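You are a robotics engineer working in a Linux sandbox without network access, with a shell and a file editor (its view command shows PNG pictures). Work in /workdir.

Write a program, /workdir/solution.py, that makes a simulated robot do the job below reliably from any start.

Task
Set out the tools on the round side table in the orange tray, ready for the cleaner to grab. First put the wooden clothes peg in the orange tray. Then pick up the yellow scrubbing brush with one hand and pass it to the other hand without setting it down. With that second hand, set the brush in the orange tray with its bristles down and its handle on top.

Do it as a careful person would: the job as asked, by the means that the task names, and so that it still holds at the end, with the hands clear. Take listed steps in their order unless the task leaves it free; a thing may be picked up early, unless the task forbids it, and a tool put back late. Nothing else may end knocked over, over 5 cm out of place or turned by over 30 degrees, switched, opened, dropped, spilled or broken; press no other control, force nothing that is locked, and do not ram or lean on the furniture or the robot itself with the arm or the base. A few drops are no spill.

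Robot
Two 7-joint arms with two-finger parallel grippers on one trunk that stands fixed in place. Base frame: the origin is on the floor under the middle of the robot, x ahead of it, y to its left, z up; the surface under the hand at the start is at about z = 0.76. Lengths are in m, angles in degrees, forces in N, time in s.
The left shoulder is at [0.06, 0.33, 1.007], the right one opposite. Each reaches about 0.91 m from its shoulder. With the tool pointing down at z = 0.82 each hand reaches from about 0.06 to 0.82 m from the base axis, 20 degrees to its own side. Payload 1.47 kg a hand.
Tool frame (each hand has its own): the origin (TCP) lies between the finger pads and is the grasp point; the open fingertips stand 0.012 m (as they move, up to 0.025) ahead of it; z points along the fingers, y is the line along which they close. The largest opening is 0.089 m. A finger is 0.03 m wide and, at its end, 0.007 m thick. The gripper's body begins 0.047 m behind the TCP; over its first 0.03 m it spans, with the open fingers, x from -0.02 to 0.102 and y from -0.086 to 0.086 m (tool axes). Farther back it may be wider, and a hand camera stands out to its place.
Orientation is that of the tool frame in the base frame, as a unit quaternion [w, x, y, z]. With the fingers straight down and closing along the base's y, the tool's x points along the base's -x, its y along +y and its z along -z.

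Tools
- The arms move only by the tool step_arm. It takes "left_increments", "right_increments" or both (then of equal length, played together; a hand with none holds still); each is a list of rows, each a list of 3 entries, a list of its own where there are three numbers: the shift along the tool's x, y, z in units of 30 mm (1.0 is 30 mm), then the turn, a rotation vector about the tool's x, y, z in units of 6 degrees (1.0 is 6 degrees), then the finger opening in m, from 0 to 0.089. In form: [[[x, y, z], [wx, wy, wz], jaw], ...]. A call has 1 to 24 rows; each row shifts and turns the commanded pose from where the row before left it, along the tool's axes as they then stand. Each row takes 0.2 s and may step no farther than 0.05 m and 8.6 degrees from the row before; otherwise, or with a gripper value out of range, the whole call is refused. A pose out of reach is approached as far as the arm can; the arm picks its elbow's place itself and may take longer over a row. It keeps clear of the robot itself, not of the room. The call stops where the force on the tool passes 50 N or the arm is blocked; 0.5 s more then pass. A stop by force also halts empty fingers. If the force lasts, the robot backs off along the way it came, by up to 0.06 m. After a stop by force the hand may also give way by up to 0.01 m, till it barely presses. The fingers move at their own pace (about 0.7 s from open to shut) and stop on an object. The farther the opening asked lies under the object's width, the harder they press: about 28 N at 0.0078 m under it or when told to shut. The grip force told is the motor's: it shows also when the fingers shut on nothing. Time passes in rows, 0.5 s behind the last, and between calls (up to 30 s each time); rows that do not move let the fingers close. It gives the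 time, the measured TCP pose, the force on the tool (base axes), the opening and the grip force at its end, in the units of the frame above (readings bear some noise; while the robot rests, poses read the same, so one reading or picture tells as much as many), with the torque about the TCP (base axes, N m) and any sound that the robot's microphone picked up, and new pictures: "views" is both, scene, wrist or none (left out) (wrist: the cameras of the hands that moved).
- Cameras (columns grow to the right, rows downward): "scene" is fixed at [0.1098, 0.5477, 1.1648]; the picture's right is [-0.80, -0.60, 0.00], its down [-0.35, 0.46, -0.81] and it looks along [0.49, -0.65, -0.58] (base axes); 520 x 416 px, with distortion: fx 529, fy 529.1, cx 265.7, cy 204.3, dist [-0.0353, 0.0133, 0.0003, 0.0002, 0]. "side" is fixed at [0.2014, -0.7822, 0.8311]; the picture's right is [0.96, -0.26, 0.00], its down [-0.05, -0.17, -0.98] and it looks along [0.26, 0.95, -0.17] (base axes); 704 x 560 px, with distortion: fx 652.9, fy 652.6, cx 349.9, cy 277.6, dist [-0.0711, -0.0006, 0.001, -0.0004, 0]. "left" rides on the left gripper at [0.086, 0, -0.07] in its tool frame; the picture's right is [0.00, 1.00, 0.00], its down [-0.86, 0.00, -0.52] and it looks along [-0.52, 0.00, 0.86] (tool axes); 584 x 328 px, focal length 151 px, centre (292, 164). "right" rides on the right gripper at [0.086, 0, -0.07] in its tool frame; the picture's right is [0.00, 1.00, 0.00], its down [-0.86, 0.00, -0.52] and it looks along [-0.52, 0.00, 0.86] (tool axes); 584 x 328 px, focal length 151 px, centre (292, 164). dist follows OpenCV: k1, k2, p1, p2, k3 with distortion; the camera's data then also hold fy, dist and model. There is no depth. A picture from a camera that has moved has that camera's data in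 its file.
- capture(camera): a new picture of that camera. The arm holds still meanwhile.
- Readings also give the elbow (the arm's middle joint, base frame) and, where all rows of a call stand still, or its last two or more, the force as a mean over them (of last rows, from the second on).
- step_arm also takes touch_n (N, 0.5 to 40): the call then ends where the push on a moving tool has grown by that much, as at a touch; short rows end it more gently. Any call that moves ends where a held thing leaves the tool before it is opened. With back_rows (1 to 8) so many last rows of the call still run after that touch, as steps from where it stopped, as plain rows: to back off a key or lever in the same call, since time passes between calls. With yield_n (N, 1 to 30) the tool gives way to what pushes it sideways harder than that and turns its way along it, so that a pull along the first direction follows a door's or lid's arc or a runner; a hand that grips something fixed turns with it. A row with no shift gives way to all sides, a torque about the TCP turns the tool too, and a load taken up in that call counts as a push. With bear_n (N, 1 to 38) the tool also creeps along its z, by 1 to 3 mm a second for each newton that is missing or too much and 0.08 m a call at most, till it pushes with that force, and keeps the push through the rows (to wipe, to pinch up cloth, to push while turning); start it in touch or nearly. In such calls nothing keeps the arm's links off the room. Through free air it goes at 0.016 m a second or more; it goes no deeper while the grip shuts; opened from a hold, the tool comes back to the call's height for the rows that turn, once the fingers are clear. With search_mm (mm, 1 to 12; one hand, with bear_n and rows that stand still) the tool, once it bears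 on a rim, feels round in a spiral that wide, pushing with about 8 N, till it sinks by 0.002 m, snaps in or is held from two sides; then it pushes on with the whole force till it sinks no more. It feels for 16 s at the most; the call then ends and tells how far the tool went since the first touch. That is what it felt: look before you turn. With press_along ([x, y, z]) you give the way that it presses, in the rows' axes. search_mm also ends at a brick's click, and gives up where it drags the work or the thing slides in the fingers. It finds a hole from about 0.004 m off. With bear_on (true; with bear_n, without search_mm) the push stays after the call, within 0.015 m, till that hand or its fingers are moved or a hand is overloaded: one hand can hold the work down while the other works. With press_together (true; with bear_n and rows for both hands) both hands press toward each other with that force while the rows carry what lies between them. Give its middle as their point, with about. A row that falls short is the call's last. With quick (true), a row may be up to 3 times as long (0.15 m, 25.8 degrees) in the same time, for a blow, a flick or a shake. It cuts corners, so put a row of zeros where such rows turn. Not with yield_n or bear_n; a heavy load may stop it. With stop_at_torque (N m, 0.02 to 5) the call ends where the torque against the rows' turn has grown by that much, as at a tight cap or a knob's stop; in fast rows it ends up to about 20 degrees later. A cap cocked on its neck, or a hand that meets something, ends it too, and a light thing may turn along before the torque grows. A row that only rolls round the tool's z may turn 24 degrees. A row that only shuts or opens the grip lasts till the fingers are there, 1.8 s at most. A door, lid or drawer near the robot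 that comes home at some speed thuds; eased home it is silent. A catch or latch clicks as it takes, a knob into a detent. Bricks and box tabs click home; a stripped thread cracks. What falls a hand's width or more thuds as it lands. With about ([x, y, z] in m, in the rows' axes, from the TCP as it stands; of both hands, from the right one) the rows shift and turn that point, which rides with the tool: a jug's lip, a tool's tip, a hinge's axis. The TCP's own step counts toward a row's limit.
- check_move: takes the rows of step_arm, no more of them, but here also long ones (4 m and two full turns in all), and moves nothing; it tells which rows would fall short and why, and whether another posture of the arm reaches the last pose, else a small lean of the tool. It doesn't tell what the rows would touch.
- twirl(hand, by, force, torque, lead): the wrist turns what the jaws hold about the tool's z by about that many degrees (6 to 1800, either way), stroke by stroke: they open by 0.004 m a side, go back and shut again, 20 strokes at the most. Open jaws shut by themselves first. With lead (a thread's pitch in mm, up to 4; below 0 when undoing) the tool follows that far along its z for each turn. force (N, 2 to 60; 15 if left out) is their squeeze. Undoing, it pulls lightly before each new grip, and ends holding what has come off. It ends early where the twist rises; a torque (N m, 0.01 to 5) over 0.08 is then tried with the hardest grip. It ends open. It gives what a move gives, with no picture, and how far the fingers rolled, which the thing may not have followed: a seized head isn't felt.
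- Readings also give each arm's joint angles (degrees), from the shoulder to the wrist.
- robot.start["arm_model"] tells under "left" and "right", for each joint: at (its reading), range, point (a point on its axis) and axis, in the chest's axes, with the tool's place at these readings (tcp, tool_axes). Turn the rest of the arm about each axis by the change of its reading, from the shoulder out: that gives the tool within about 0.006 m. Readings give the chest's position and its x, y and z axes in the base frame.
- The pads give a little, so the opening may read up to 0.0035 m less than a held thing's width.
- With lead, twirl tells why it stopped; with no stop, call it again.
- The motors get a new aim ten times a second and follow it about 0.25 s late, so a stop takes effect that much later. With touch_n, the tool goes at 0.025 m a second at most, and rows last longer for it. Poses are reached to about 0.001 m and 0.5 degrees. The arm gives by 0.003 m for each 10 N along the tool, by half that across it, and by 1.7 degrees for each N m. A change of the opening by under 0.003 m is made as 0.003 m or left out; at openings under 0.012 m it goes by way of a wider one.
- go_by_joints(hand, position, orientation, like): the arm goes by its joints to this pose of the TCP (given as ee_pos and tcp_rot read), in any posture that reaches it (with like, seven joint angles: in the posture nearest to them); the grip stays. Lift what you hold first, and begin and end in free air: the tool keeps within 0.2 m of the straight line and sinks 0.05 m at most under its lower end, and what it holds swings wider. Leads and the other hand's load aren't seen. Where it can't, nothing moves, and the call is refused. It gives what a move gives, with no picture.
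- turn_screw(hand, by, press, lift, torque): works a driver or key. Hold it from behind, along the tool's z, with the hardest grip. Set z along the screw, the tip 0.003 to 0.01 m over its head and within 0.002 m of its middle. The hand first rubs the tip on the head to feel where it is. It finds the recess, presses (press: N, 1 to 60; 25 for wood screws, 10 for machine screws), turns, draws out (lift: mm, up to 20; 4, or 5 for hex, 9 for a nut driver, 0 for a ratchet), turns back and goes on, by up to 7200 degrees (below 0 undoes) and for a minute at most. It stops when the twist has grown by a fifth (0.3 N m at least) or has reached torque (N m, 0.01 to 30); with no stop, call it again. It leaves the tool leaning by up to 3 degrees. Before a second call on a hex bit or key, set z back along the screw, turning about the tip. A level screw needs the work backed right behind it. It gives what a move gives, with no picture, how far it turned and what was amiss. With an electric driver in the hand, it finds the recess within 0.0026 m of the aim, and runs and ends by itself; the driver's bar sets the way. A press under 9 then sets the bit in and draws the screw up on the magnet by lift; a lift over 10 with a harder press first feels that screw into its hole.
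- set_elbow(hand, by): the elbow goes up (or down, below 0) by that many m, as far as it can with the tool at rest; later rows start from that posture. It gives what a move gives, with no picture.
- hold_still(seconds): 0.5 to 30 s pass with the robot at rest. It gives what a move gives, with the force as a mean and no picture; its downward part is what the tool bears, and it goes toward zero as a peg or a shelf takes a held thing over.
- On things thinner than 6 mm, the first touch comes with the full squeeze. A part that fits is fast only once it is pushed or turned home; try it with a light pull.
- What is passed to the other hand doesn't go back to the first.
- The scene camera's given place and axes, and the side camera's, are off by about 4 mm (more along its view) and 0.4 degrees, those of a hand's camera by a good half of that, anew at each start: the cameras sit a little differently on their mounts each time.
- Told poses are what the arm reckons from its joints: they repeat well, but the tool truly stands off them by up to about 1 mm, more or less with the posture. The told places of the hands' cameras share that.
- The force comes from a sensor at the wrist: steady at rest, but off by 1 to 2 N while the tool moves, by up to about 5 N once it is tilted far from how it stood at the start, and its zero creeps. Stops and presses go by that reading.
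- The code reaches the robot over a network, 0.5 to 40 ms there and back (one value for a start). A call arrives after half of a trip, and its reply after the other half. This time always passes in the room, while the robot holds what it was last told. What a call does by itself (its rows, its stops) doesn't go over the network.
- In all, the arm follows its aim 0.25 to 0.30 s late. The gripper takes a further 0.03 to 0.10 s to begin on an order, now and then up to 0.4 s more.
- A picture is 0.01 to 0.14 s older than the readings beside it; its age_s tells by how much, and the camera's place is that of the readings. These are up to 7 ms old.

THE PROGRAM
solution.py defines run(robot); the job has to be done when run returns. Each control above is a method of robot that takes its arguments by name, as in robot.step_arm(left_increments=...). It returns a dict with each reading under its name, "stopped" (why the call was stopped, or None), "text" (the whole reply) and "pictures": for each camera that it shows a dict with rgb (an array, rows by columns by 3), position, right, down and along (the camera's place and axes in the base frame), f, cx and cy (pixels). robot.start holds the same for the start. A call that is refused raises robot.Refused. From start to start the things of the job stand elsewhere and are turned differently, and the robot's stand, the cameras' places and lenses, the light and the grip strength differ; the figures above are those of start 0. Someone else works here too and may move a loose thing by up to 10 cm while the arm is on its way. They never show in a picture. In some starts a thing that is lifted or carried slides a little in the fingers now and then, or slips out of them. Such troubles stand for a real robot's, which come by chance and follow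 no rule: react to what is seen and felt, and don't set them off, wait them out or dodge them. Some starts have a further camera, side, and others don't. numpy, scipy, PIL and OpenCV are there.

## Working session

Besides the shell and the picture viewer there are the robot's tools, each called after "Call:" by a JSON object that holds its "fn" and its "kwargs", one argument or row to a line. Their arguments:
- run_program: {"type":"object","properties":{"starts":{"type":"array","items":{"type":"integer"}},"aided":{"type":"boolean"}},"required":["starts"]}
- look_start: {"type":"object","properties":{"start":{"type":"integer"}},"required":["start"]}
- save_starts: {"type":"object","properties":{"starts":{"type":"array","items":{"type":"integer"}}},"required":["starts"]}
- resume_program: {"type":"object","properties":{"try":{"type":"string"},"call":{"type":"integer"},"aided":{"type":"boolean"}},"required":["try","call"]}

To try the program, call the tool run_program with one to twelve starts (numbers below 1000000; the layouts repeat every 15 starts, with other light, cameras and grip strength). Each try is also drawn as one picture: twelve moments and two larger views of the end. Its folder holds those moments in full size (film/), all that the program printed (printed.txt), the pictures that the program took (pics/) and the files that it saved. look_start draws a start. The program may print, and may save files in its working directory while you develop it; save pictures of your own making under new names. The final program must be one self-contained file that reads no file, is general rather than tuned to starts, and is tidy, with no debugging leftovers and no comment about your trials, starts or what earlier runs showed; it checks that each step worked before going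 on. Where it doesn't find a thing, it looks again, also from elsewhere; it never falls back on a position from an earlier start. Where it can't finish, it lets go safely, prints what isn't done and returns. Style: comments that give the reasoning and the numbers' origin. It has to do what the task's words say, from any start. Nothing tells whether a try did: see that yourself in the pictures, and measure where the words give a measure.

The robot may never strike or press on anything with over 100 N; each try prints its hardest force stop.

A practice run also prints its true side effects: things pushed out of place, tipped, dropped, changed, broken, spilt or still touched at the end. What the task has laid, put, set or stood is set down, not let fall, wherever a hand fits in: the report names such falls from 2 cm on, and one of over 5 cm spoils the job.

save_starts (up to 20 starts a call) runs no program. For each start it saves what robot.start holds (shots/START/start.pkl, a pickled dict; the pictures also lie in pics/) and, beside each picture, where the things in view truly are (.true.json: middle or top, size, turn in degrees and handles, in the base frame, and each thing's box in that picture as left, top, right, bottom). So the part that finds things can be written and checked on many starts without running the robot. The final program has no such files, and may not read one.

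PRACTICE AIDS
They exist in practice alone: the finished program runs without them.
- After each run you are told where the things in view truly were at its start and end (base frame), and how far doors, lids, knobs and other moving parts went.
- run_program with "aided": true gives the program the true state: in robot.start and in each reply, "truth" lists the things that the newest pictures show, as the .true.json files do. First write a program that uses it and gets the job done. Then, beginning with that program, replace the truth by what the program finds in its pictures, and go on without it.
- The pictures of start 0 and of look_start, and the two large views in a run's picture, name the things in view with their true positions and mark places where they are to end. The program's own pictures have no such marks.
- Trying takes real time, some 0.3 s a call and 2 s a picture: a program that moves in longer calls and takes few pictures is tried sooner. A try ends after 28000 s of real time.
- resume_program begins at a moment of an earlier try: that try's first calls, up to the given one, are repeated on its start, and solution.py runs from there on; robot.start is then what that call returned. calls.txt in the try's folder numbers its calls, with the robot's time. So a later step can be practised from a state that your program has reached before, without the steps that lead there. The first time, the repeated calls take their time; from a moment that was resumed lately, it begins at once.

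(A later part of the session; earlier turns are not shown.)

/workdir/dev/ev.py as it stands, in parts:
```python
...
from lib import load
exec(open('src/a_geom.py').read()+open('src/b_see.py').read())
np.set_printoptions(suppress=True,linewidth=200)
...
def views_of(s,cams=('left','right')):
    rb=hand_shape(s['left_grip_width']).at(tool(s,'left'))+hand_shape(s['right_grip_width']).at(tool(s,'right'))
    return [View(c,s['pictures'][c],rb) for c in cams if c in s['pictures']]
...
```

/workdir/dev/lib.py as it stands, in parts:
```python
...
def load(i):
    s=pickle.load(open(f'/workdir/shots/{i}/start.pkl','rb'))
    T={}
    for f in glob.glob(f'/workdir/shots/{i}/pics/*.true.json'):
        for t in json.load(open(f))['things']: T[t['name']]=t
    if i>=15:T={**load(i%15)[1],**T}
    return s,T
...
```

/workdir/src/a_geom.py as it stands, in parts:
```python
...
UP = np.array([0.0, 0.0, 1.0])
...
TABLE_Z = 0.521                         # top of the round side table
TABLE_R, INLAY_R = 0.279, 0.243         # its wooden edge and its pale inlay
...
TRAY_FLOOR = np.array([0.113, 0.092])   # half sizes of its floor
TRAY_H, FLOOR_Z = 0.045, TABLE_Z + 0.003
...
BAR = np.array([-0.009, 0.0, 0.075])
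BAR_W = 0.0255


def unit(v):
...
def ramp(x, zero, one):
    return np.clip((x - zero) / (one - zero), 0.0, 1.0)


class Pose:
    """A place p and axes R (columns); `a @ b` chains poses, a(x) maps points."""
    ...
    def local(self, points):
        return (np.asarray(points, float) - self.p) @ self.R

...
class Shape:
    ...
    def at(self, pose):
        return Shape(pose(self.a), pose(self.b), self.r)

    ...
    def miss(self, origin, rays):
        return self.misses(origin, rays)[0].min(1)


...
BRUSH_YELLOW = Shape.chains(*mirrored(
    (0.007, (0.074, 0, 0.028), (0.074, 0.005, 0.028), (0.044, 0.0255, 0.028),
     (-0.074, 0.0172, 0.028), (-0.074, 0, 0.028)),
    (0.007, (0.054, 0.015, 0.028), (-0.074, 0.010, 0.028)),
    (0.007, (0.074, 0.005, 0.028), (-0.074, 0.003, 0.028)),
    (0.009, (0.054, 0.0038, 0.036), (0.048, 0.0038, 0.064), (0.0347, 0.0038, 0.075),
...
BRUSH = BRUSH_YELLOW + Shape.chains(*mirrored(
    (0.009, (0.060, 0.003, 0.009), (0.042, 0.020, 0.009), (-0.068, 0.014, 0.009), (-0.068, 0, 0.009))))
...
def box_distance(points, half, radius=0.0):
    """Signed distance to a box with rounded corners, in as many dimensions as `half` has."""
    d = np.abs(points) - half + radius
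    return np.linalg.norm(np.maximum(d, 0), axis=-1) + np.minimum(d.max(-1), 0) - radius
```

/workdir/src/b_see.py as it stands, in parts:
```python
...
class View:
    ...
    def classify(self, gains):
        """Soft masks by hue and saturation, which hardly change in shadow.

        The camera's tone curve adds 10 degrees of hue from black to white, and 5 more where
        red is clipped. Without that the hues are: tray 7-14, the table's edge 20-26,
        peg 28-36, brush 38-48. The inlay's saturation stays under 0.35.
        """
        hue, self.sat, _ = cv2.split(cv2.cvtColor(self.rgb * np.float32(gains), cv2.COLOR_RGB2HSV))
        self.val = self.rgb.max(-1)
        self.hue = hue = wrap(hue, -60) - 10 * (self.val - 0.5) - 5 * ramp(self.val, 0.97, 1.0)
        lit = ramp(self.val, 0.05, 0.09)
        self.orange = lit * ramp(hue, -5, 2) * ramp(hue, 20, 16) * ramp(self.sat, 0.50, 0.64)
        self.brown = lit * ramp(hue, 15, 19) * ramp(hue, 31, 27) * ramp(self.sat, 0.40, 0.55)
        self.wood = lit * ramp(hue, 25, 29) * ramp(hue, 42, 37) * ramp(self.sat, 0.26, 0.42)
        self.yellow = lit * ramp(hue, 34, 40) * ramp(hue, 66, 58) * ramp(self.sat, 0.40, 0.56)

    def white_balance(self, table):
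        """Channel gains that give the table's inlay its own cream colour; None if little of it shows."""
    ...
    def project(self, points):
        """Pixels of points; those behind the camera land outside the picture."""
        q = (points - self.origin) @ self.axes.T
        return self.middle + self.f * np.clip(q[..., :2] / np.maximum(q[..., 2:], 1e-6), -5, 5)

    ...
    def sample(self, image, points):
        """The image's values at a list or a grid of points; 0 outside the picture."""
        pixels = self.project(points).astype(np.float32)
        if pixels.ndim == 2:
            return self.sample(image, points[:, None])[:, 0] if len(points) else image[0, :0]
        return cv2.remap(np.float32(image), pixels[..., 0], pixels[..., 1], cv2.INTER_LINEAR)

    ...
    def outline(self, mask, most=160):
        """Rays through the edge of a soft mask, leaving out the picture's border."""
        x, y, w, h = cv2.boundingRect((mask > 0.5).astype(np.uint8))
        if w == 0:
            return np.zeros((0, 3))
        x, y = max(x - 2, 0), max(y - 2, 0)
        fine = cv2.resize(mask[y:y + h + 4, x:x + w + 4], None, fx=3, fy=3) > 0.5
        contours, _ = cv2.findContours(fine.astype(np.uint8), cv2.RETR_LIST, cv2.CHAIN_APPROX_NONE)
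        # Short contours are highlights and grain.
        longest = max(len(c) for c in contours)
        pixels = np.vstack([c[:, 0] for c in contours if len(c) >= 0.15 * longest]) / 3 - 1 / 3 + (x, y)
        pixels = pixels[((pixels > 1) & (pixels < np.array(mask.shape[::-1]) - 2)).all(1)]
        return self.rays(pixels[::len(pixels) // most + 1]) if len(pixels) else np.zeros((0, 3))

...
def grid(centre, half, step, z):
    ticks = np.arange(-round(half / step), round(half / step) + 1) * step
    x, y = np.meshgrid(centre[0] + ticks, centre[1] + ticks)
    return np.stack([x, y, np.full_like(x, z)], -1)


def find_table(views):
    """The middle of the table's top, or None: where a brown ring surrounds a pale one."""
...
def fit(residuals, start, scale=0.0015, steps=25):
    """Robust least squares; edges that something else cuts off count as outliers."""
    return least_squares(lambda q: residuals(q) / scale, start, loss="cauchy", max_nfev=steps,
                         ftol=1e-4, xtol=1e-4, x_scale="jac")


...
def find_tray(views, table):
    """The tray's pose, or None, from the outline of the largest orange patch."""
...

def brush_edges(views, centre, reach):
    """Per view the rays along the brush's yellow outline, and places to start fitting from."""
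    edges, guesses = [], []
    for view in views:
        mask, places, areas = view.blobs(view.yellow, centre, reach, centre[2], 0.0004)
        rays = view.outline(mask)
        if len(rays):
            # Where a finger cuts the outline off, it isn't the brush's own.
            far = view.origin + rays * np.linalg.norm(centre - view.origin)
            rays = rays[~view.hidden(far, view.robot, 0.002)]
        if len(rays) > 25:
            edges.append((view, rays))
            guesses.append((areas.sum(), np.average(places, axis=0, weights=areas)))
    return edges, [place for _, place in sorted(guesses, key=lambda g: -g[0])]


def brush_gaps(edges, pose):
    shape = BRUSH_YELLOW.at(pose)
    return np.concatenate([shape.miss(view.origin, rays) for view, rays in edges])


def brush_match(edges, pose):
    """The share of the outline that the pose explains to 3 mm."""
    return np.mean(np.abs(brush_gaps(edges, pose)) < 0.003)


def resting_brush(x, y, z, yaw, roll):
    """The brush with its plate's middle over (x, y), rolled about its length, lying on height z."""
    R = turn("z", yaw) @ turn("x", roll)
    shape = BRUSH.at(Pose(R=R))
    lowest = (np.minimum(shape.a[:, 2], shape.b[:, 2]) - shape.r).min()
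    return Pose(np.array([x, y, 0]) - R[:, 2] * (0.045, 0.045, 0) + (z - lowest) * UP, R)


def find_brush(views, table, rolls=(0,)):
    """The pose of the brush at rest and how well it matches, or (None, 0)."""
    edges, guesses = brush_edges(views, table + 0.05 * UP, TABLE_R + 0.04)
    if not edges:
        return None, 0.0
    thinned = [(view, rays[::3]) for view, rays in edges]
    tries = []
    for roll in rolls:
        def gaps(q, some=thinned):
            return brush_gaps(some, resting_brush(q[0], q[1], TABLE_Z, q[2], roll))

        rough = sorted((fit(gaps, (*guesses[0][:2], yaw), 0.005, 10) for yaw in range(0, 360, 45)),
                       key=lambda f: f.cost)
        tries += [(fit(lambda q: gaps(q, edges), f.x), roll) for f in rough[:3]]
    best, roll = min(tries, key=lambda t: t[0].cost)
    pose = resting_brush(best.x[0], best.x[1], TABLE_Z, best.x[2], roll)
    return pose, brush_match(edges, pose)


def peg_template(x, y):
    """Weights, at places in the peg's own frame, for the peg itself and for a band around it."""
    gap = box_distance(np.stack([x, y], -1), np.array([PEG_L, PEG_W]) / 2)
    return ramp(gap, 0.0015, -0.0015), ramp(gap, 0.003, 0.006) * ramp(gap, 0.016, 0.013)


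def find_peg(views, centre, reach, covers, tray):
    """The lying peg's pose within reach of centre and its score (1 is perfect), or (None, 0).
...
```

```bash
cd /workdir; cat > dev/t.py <<'E'
import sys;sys.path.insert(0,'dev')
from ev import *
rows=[];r2=[]
for i,c in ((0,'right'),(57,'right'),(45,'left'),(4,'left'),(55,'left')):
    s,T=load(i);V=views_of(s);tb=find_table(V)
    for v in V:
        g=v.white_balance(tb)
        if g is not None:v.classify(g)
    v=V[c=='right'];br,m=find_brush(V,tb);tr=find_tray(V,tb);pg,sc=find_peg(V,tb,TABLE_R,BRUSH.at(br),tr)
    P=grid(tb,.3,.0016,.521)
    im=(v.sample(v.rgb,P)[:,:,::-1]*255).astype(np.uint8)
    k=(v.sample(np.dstack([v.wood,v.yellow,v.orange]),P)*255).astype(np.uint8)
    im=np.ascontiguousarray(im);cv2.circle(im,tuple(((pg.p-P[0,0])[:2]/.0016).astype(int)),20,(255,0,255));
    for r in(INLAY_R,TABLE_R):cv2.circle(im,(188,188),int(r/.0016),(0,255,0))
    u=v.project(br((0,0,.05)));gx,gy=np.meshgrid(np.linspace(-70,70,377)+u[0],np.linspace(-70,70,377)+u[1])
    z=cv2.remap(v.rgb[:,:,::-1]*255,gx.astype('f'),gy.astype('f'),cv2.INTER_CUBIC).clip(0,255).astype(np.uint8)
    g=BRUSH_YELLOW.at(br).miss(v.origin,v.rays(np.c_[gx.ravel(),gy.ravel()])).reshape(gx.shape);z[abs(g)<.0003]=(255,0,255)
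    for vv,rays in brush_edges([v],tb+.05*UP,.32)[0]:
        for p in (v.project(v.origin+rays)-u+70)*377/140:cv2.circle(z,tuple(p.astype(int)),1,(255,255,0),-1)
    rows.append(np.vstack([im,k,z]))
cv2.imwrite('dev/m1.png',np.hstack(rows))
E
python3 dev/t.py
```

```text
Traceback (most recent call last):
  File "/workdir/dev/t.py", line 20, in <module>
    rows.append(np.vstack([im,k,z]))
                ~~~~~~~~~^^^^^^^^^^
ValueError: all the input array dimensions except for the concatenation axis must match exactly, but along dimension 1, the array at index 0 has size 375 and the array at index 2 has size 377
```

View /workdir/dev/m1.png

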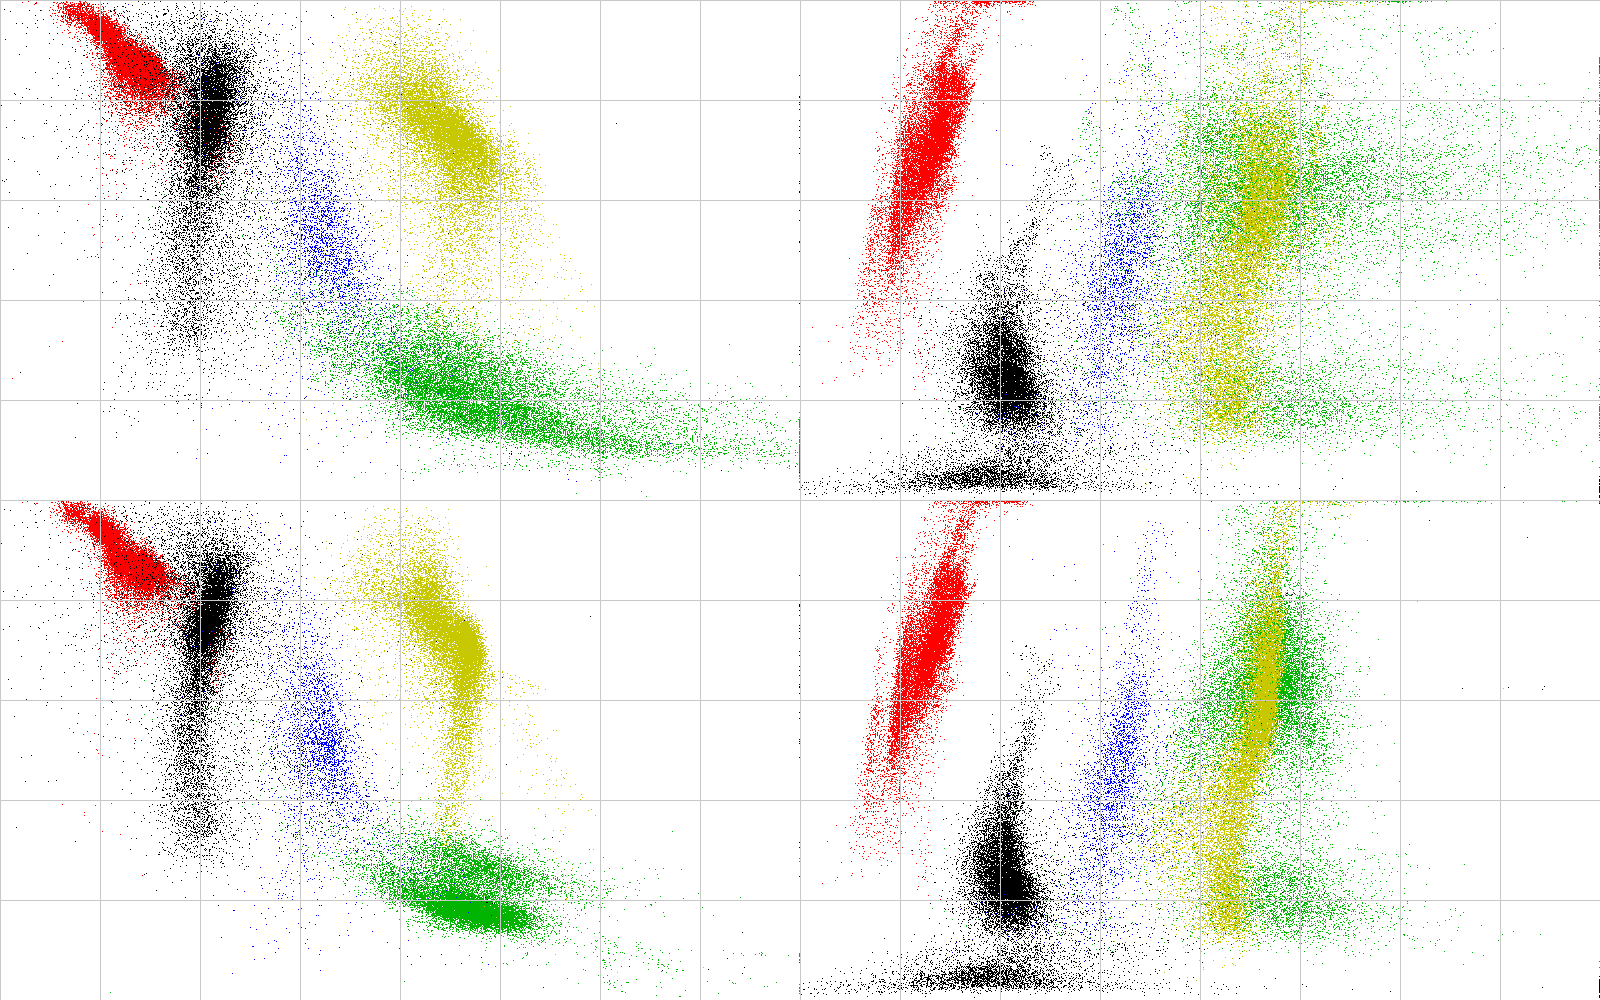

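```bash
cd /workdir; sed -i 's/377/375/g; s/(188,188)/(187,187)/' dev/t.py; python3 dev/t.py && echo ok
```

```text
ok
```

View /workdir/dev/m1.png

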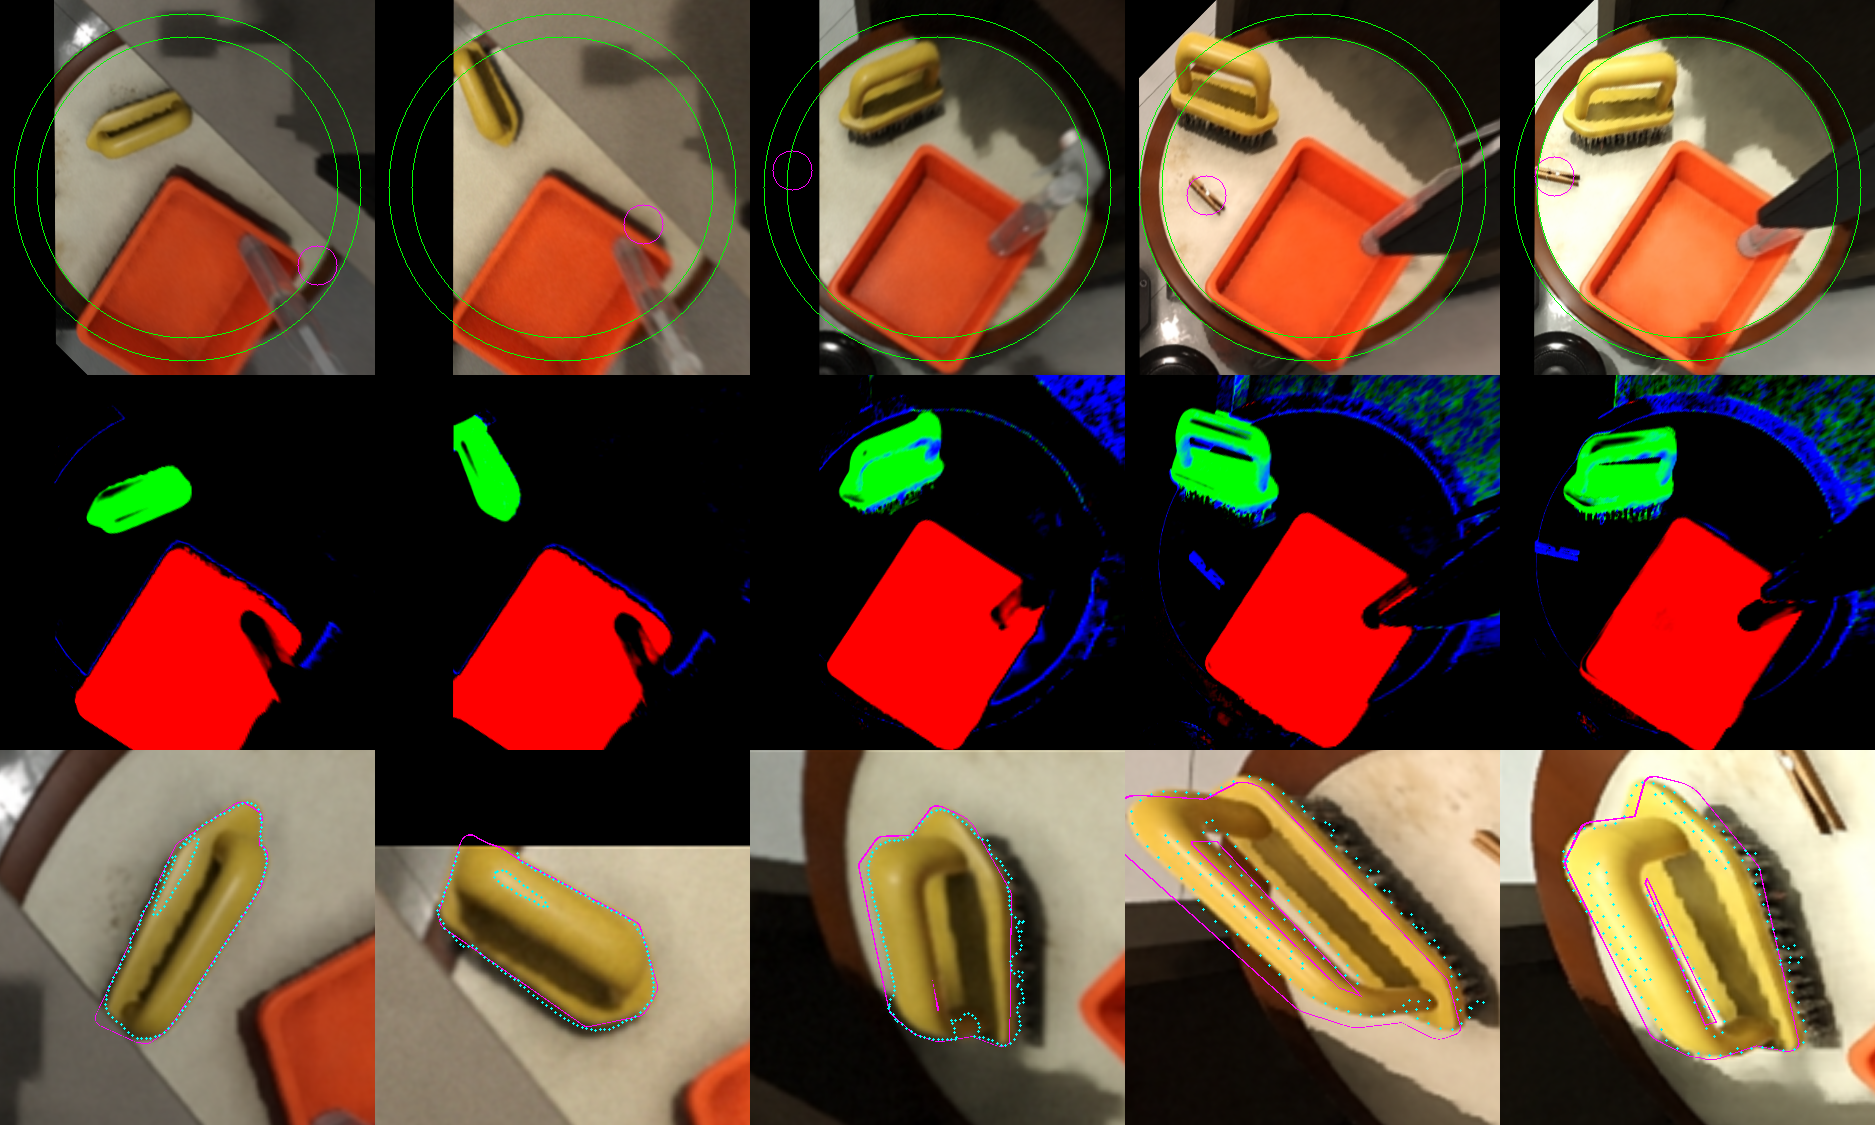

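```bash
cd /workdir; python3 - <<'E'
s=open('src/b_see.py').read()
s=s.replace('''        self.wood = lit * ramp(hue, 25, 29) * ramp(hue, 42, 37) * ramp(self.sat, 0.26, 0.42)
        self.yellow = lit * ramp(hue, 34, 40) * ramp(hue, 66, 58) * ramp(self.sat, 0.40, 0.56)
''','''        # Shadows and bristles take on colour from their surroundings, so dark pixels need more of it.
        vivid = self.sat + 0.3 * (np.minimum(self.val, 0.65) - 0.5)
        self.wood = ramp(self.val, 0.07, 0.13) * ramp(hue, 25, 29) * ramp(hue, 42, 37) * ramp(vivid, 0.29, 0.43)
        self.yellow = lit * ramp(hue, 33, 39) * ramp(hue, 66, 58) * ramp(vivid, 0.42, 0.58)
''')
s=s.replace("cv2.RETR_LIST","cv2.RETR_EXTERNAL").replace("        # Short contours are highlights and grain.\n","        # Holes are mostly highlights, and short contours are grain.\n").replace("0.15 * longest","0.1 * longest")
s=s.replace("explains to 3 mm","explains to 4 mm").replace("pose)) < 0.003","pose)) < 0.004")
a=s.index('def find_brush(');b=s.index('def peg_template')
s=s[:a]+'''def find_brush(views, table, tray):
    """The pose of the brush at rest and how well it matches, or (None, 0)."""
    edges, guesses = brush_edges(views, table + 0.05 * UP, TABLE_R + 0.04)
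    if not edges:
        return None, 0.0
    z = ground_under(guesses[0], tray)
    thinned = [(view, rays[::3]) for view, rays in edges]
    tries = []
    for roll in (0, SIDE_ROLL, -SIDE_ROLL):
        def gaps(q, some=thinned):
            return brush_gaps(some, resting_brush(q[0], q[1], z, q[2], roll))

        rough = sorted((fit(gaps, (*guesses[0][:2], yaw), 0.005, 10) for yaw in range(0, 360, 45)),
                       key=lambda f: f.cost)
        best = min((fit(lambda q: gaps(q, edges), f.x) for f in rough[:3]), key=lambda f: f.cost)
        tries.append((best.cost, resting_brush(best.x[0], best.x[1], z, best.x[2], roll)))
        if brush_match(edges, tries[0][1]) > 0.85:      # plainly upright
            break
    pose = min(tries, key=lambda t: t[0])[1]
    return pose, brush_match(edges, pose)


def find_held_brush(views, tool, hold):
    """The brush's pose in the tool's frame, starting from `hold`, and how well it matches.

    It can slide and swing between the pads, but they keep its handle in their middle plane.
    """
    edges, _ = brush_edges(views, (tool @ hold)((0, 0, 0.05)), 0.15)
    if not edges:
        return hold, 0.0

    def held(q):
        return Pose(q[:3], Rotation.from_rotvec(q[3:], degrees=True).as_matrix()) @ hold

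    def gaps(q):
        pose = held(q)
        off_plane = pose([BAR - (0.04, 0, 0), BAR + (0.04, 0, 0)])[:, 1]
        # The last terms lean on the old hold, where the pictures leave something open.
        return np.r_[brush_gaps(edges, tool @ pose), np.repeat(off_plane, 60), 0.3 * q[:3], 0.0003 * q[3:]]

    rough = [fit(gaps, (0, 0, 0, 0, swing, 0), 0.005, 12) for swing in (0, -20, 20)]
    pose = held(fit(gaps, min(rough, key=lambda f: f.cost).x).x)
    return pose, brush_match(edges, tool @ pose)


'''+s[b:]
s=s.replace('''def brush_edges(''','''def ground_under(point, tray):
    return FLOOR_Z if box_distance(tray.local(point)[:2], TRAY_FLOOR) < 0 else TABLE_Z


def brush_edges(''')
open('src/b_see.py','w').write(s)
s=open('src/a_geom.py').read()
s=s.replace("BAR_W = 0.0255\n","BAR_W = 0.0255\nSIDE_ROLL = 112                         # toppled, it lies on its plate's edge and its handle\n")
open('src/a_geom.py','w').write(s)
E
sed -i 's/find_brush(V,tb)/find_brush(V,tb,tr)/' dev/ev.py
export OMP_NUM_THREADS=1; python3 dev/ev.py | awk 'NF' | tail -22
cat > dev/t.py <<'E'
import sys;sys.path.insert(0,'dev')
import ev
from ev import *
S=[(views_of(s),np.array(T['round side table']['centre'])) for s,T in map(load,range(30))]
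for r in (.243,.246,.249,.252):
    ev.INLAY_R=r;e=np.array([(find_table(V)-c)[:2] for V,c in S])*1e3;print(r,e.mean(0).round(1),e.std(0).round(1))
E
python3 dev/t.py
```

```text
4 [ 3.  4.  3.  2. -0.  7. -6.  2.  9. -0.  2.  2. -2. 58. 64.]
5 [ -2.   4.  -3.   0.  -0.  -4.  -1.  -7.  12. 164.  -1.  -1.  -1.  64.  78.]
10 [-2.  5. -5.  1.  1. -2. -2. -4. -2.  0. 11.  0.  8. 98. 44.]
11 [-5.  3. -0.  4. -0. -9.  3. -1.  1.  1. -1.  1.  1. 94. 78.]
12 [-8. -0. -4. -1. -0. -5. -2. -3.  1.  2. -2.  2. -1. 94. 82.]
14 [-1.  0. -5.  2.  0. 99. 99. -1.  3. -1. -3.  1.  0. 87. 85.]
15 [ -2.   5.  -3.  -2.  -0.  -4.  -5.  -2.  -2.  -2. 429. 153.  52.  56.  27.]
18 [-9. -3. -2. -4.  0. -3. -5. -4. -6.  0. -3. -7. -1. 97. 70.]
21 [  3.   8.  -1.   4.  -1.   1.   3.   9. -54. 177.   0.   0.  -2.  58.  70.]
24 [-2.  9. -5.  3.  0. -6.  2. -4. -1. -0. -4. -1. -2. 90. 74.]
33 [-9. -3. -4. -0.  1. -9. -3. -3. -4.  2. -4. -5.  1. 92. 71.]
35 [-10.  -4.  -1.  -4.   0.  -3.  -4.  -3.  -2.   3.   1.  -5.  -1.  90.  73.]
38 [ -7.  -0.  -2.  -3.  -0. -10.  -3.   0.  -3.  -0.   3.  -6.  -2.  98.  68.]
42 [-8. -4. -1. -4.  0. -9. -2. -3. -7. -0. -1. -2. -1. 93. 74.]
45 [-6.  9. -6.  1.  0. -3.  2. -3.  0. -0. -8. -3. -2. 55. 78.]
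50 [-2.  4. -2. -0.  0. -3. -0. 10. 17.  9.  0. -2. -1. 90. 65.]
51 [-9.  4. -5. -2.  1. -8.  2. -2. -2. -0. -2. -4.  1. 85. 59.]
54 [-6.  9. -5.  4. -0. -4. -3. -3.  2. -3. -5.  4. -1. 89. 82.]
57 [ -4.   4.  -2.   2.   0.  -5.  -4.  -1.   3.   1. 417. 166.  21.  97.  33.]
58 [ -7.   6.  -2.   1.   0. -13.   5.  -1.  -0.   0.  -1.   0.  -2.  85.  75.]
[-4.5  3.5 -2.   0.7  0.1 -2.6 -2.1 -1.  -0.5 -0.  -1.3 -0.9 -0.3 90.2 73.5] 
 [3.  1.5 2.1 2.3 0.4 3.  3.2 1.9 2.2 1.  2.4 3.2 1.4 7.7 7.2] [0.04 0.07 0.12 0.06 0.24]
0.243 [-3.6  3.2] [2.9 2.7]
0.246 [-2.1  1.9] [2.5 2.7]
0.249 [-0.7  0.4] [2.6 2.6]
0.252 [ 0.8 -0.5] [2.3 2.6]
```

```bash
cd /workdir && ls -la . src dev && cat src/a_geom.py
```

```text
.:
total 40
drwxr-xr-x  8 agent agent 4096 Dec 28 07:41 .
drwxr-xr-x 22 root  root  4096 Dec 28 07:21 ..
drwxr-xr-x  2 agent agent 4096 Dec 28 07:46 dev
drwxr-xr-x  2 agent agent 4096 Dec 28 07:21 pics
drwxr-xr-x 10 agent agent 4096 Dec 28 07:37 runs
drwxr-xr-x 62 agent agent 4096 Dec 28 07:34 shots
-rw-r--r--  1 agent agent 4971 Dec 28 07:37 solution.py
drwxr-xr-x  2 agent agent 4096 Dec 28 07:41 src
drwxr-xr-x  3 agent agent 4096 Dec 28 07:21 start0

dev:
total 7548
drwxr-xr-x 2 agent agent    4096 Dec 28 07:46 .
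drwxr-xr-x 8 agent agent    4096 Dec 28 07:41 ..
-rw-r--r-- 1 agent agent    1987 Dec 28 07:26 base.py
-rw-r--r-- 1 agent agent    2297 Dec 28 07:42 col.py
-rw-r--r-- 1 agent agent    1605 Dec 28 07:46 ev.py
-rw-r--r-- 1 agent agent    3311 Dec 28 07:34 fitshape.py
-rw-r--r-- 1 agent agent     926 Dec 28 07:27 grip.py
-rw-r--r-- 1 agent agent    1365 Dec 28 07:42 lib.py
-rw-r--r-- 1 agent agent     626 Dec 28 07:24 lst.py
-rw-r--r-- 1 agent agent 1769686 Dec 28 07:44 m1.png
-rw-r--r-- 1 agent agent 1279613 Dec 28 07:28 m2.png
-rw-r--r-- 1 agent agent 4619864 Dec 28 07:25 m3.png
-rw-r--r-- 1 agent agent     615 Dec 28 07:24 mont.py
-rw-r--r-- 1 agent agent      93 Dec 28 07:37 pr.sh
-rw-r--r-- 1 agent agent    1720 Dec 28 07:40 room.py
-rw-r--r-- 1 agent agent     302 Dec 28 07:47 t.py

src:
total 32
drwxr-xr-x 2 agent agent  4096 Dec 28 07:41 .
drwxr-xr-x 8 agent agent  4096 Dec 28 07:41 ..
-rw-r--r-- 1 agent agent  7334 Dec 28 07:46 a_geom.py
-rw-r--r-- 1 agent agent 15786 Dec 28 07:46 b_see.py
import cv2
import numpy as np
from scipy.optimize import least_squares, minimize
from scipy.spatial.transform import Rotation

HANDS = ("left", "right")
UP = np.array([0.0, 0.0, 1.0])

# ---------------------------------------------------------------------------
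# Sizes (m). They were measured on the furniture, the tools and the gripper.
# Where anything stands is always found in the pictures.
# ---------------------------------------------------------------------------
TABLE_Z = 0.521                         # top of the round side table
TABLE_R, INLAY_R = 0.279, 0.243         # its wooden edge and its pale inlay
INLAY_COLOUR = np.array([1.075, 1.036, 0.89])    # red, green and blue over their mean
TRAY_RIM = np.array([0.135, 0.114])     # half sizes of the tray's rim
TRAY_FLOOR = np.array([0.113, 0.092])   # half sizes of its floor
TRAY_H, FLOOR_Z = 0.045, TABLE_Z + 0.003
BOTTLE_R, BOTTLE_H = 0.0215, 0.185
PEG_L, PEG_W, PEG_H = 0.072, 0.012, 0.010
# The brush's frame: origin under the middle of the bristles, x to the pointed
# nose, z up to the handle. BAR is the middle of the handle's straight part.
BAR = np.array([-0.009, 0.0, 0.075])
BAR_W = 0.0255
SIDE_ROLL = 112                         # toppled, it lies on its plate's edge and its handle


def unit(v):
    return v / np.linalg.norm(v, axis=-1, keepdims=True)


def turn(axis, degrees):
    return Rotation.from_euler(axis, degrees, degrees=True).as_matrix()


def angle_of(rotation):
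    return np.degrees(np.arccos(np.clip((np.trace(rotation) - 1) / 2, -1, 1)))


def heading(vector):
    return np.degrees(np.arctan2(vector[1], vector[0]))


def wrap(degrees, low=-180.0, span=360.0):
    return (degrees - low) % span + low


def ramp(x, zero, one):
    return np.clip((x - zero) / (one - zero), 0.0, 1.0)


class Pose:
    """A place p and axes R (columns); `a @ b` chains poses, a(x) maps points."""

    def __init__(self, p=(0, 0, 0), R=np.eye(3)):
        self.p, self.R = np.array(p, float), np.array(R, float)

    def __matmul__(self, other):
        return Pose(self(other.p), self.R @ other.R)

    def __call__(self, points):
        return np.asarray(points, float) @ self.R.T + self.p

    def local(self, points):
        return (np.asarray(points, float) - self.p) @ self.R

    def inverse(self):
        return Pose(-self.p @ self.R, self.R.T)

    def moved(self, shift):
        return Pose(self.p + shift, self.R)

    def yaw(self):
        return heading(self.R[:, 0])

    def tilt(self):
        return np.degrees(np.arccos(np.clip(self.R[2, 2], -1, 1)))


def flat_pose(x, y, z, yaw):
    return Pose((x, y, z), turn("z", yaw))


class Shape:
    """A union of capsules: segments from a to b with radii r."""

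    def __init__(self, a, b, r):
        self.a, self.b, self.r = np.array(a, float), np.array(b, float), np.array(r, float)

    @staticmethod
    def chains(*chains):
        """Each chain is (radius, point, point, ...)."""
        rows = [(a, b, r) for r, *points in chains for a, b in zip(points, points[1:])]
        return Shape(*zip(*rows))

    def __add__(self, other):
        return Shape(np.vstack([self.a, other.a]), np.vstack([self.b, other.b]), np.r_[self.r, other.r])

    def at(self, pose):
        return Shape(pose(self.a), pose(self.b), self.r)

    def balls(self):
        """Centres and radii of balls, no more than a radius apart, that fill it."""
        counts = np.ceil(np.linalg.norm(self.b - self.a, axis=1) / np.maximum(self.r, 0.007)).astype(int) + 1
        centres = [np.linspace(a, b, n) for a, b, n in zip(self.a, self.b, counts)]
        return np.vstack(centres), np.repeat(self.r, counts)

    def distance(self, points):
        """From each point to the surface (below 0 inside)."""
        e = self.b - self.a
        along = points @ e.T - (self.a * e).sum(1)
        square = (points ** 2).sum(1)[:, None] - 2 * points @ self.a.T + (self.a ** 2).sum(1)
        length = np.maximum((e * e).sum(1), 1e-12)
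        t = np.clip(along / length, 0, 1)
        return (np.sqrt(np.maximum(square - 2 * t * along + t * t * length, 0)) - self.r).min(1)

    def misses(self, origin, rays):
        """By how much each unit ray misses each capsule, and how far along the ray."""
        a, e = self.a - origin, self.b - self.a
        ad, ed = rays @ a.T, rays @ e.T
        aa, ae, ee = (a * a).sum(1) - ad ** 2, (a * e).sum(1) - ad * ed, (e * e).sum(1) - ed ** 2
        t = np.clip(-ae / np.maximum(ee, 1e-12), 0, 1)
        return np.sqrt(np.maximum(aa + 2 * t * ae + t * t * ee, 0)) - self.r, ad + t * ed

    def miss(self, origin, rays):
        return self.misses(origin, rays)[0].min(1)


def mirrored(*chains):
    return [(r, *[(x, s * y, z) for x, y, z in points]) for s in (1, -1) for r, *points in chains]


# The brush's yellow part, fitted to its outline: the plate's edge and filling,
# and the loop, whose oval section is two tubes side by side.
BRUSH_YELLOW = Shape.chains(*mirrored(
    (0.007, (0.074, 0, 0.028), (0.074, 0.005, 0.028), (0.044, 0.0255, 0.028),
     (-0.074, 0.0172, 0.028), (-0.074, 0, 0.028)),
    (0.007, (0.054, 0.015, 0.028), (-0.074, 0.010, 0.028)),
    (0.007, (0.074, 0.005, 0.028), (-0.074, 0.003, 0.028)),
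    (0.009, (0.054, 0.0038, 0.036), (0.048, 0.0038, 0.064), (0.0347, 0.0038, 0.075),
     (-0.0528, 0.0038, 0.075), (-0.0652, 0.0038, 0.066), (-0.0663, 0.0038, 0.036))))
BRUSH = BRUSH_YELLOW + Shape.chains(*mirrored(
    (0.009, (0.060, 0.003, 0.009), (0.042, 0.020, 0.009), (-0.068, 0.014, 0.009), (-0.068, 0, 0.009))))
PEG = Shape.chains((PEG_W / 2, (-0.030, 0, 0), (0.030, 0, 0)))


def tip_reach(jaw):
    """How far the fingertips stand ahead of the TCP: the linkage swings on an arc."""
    return float(np.interp(jaw, (0.03, 0.045, 0.06, 0.072, 0.089), (0.025, 0.0235, 0.021, 0.018, 0.0124)))


def finger_shape(jaw):
    tip, pad = tip_reach(jaw), jaw / 2
    return Shape.chains(*mirrored(
        *[(0.004, (x, pad + 0.004, tip - 0.004), (x, pad + 0.004, tip - 0.040)) for x in (-0.012, 0, 0.012)],
        (0.006, (0, pad + 0.007, tip - 0.015), (0, pad + 0.007, tip - 0.040))))


def body_shape(jaw):
    """The rest of a hand in its tool frame: linkage, housing, flange, camera and back plate."""
    root = (0, jaw / 2 + 0.008, tip_reach(jaw) - 0.046)
    knuckle = (0, 0.047 + 0.385 * jaw, -0.040 - 0.29 * jaw)
    return Shape.chains(
        *mirrored((0.008, root, knuckle, (0, 0.044, -0.080)), (0.012, root, (0, 0.018, -0.055))),
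        *[(0.012, (x, -0.041, -0.058), (x, 0.041, -0.058)) for x in (-0.010, 0.018)],
        *[(0.030, (0.005, -0.024, z), (0.005, 0.024, z)) for z in (-0.082, -0.108)],
        (0.037, (0, -0.012, -0.135), (0, 0.012, -0.135)),
        (0.044, (0, 0, -0.160), (0, 0, -0.260)),
        (0.014, (0, -0.048, -0.165), (0, 0.048, -0.165)),
        (0.020, (0.093, -0.003, -0.081), (0.093, 0.003, -0.081)),
        (0.007, (0.080, 0, -0.090), (0.035, 0, -0.122)),
        *[(0.015, (-0.042, -0.008, z), (-0.042, 0.008, z)) for z in (-0.093, -0.108)])


def hand_shape(jaw):
    return finger_shape(jaw) + body_shape(jaw)


def box_distance(points, half, radius=0.0):
    """Signed distance to a box with rounded corners, in as many dimensions as `half` has."""
    d = np.abs(points) - half + radius
    return np.linalg.norm(np.maximum(d, 0), axis=-1) + np.minimum(d.max(-1), 0) - radius
```

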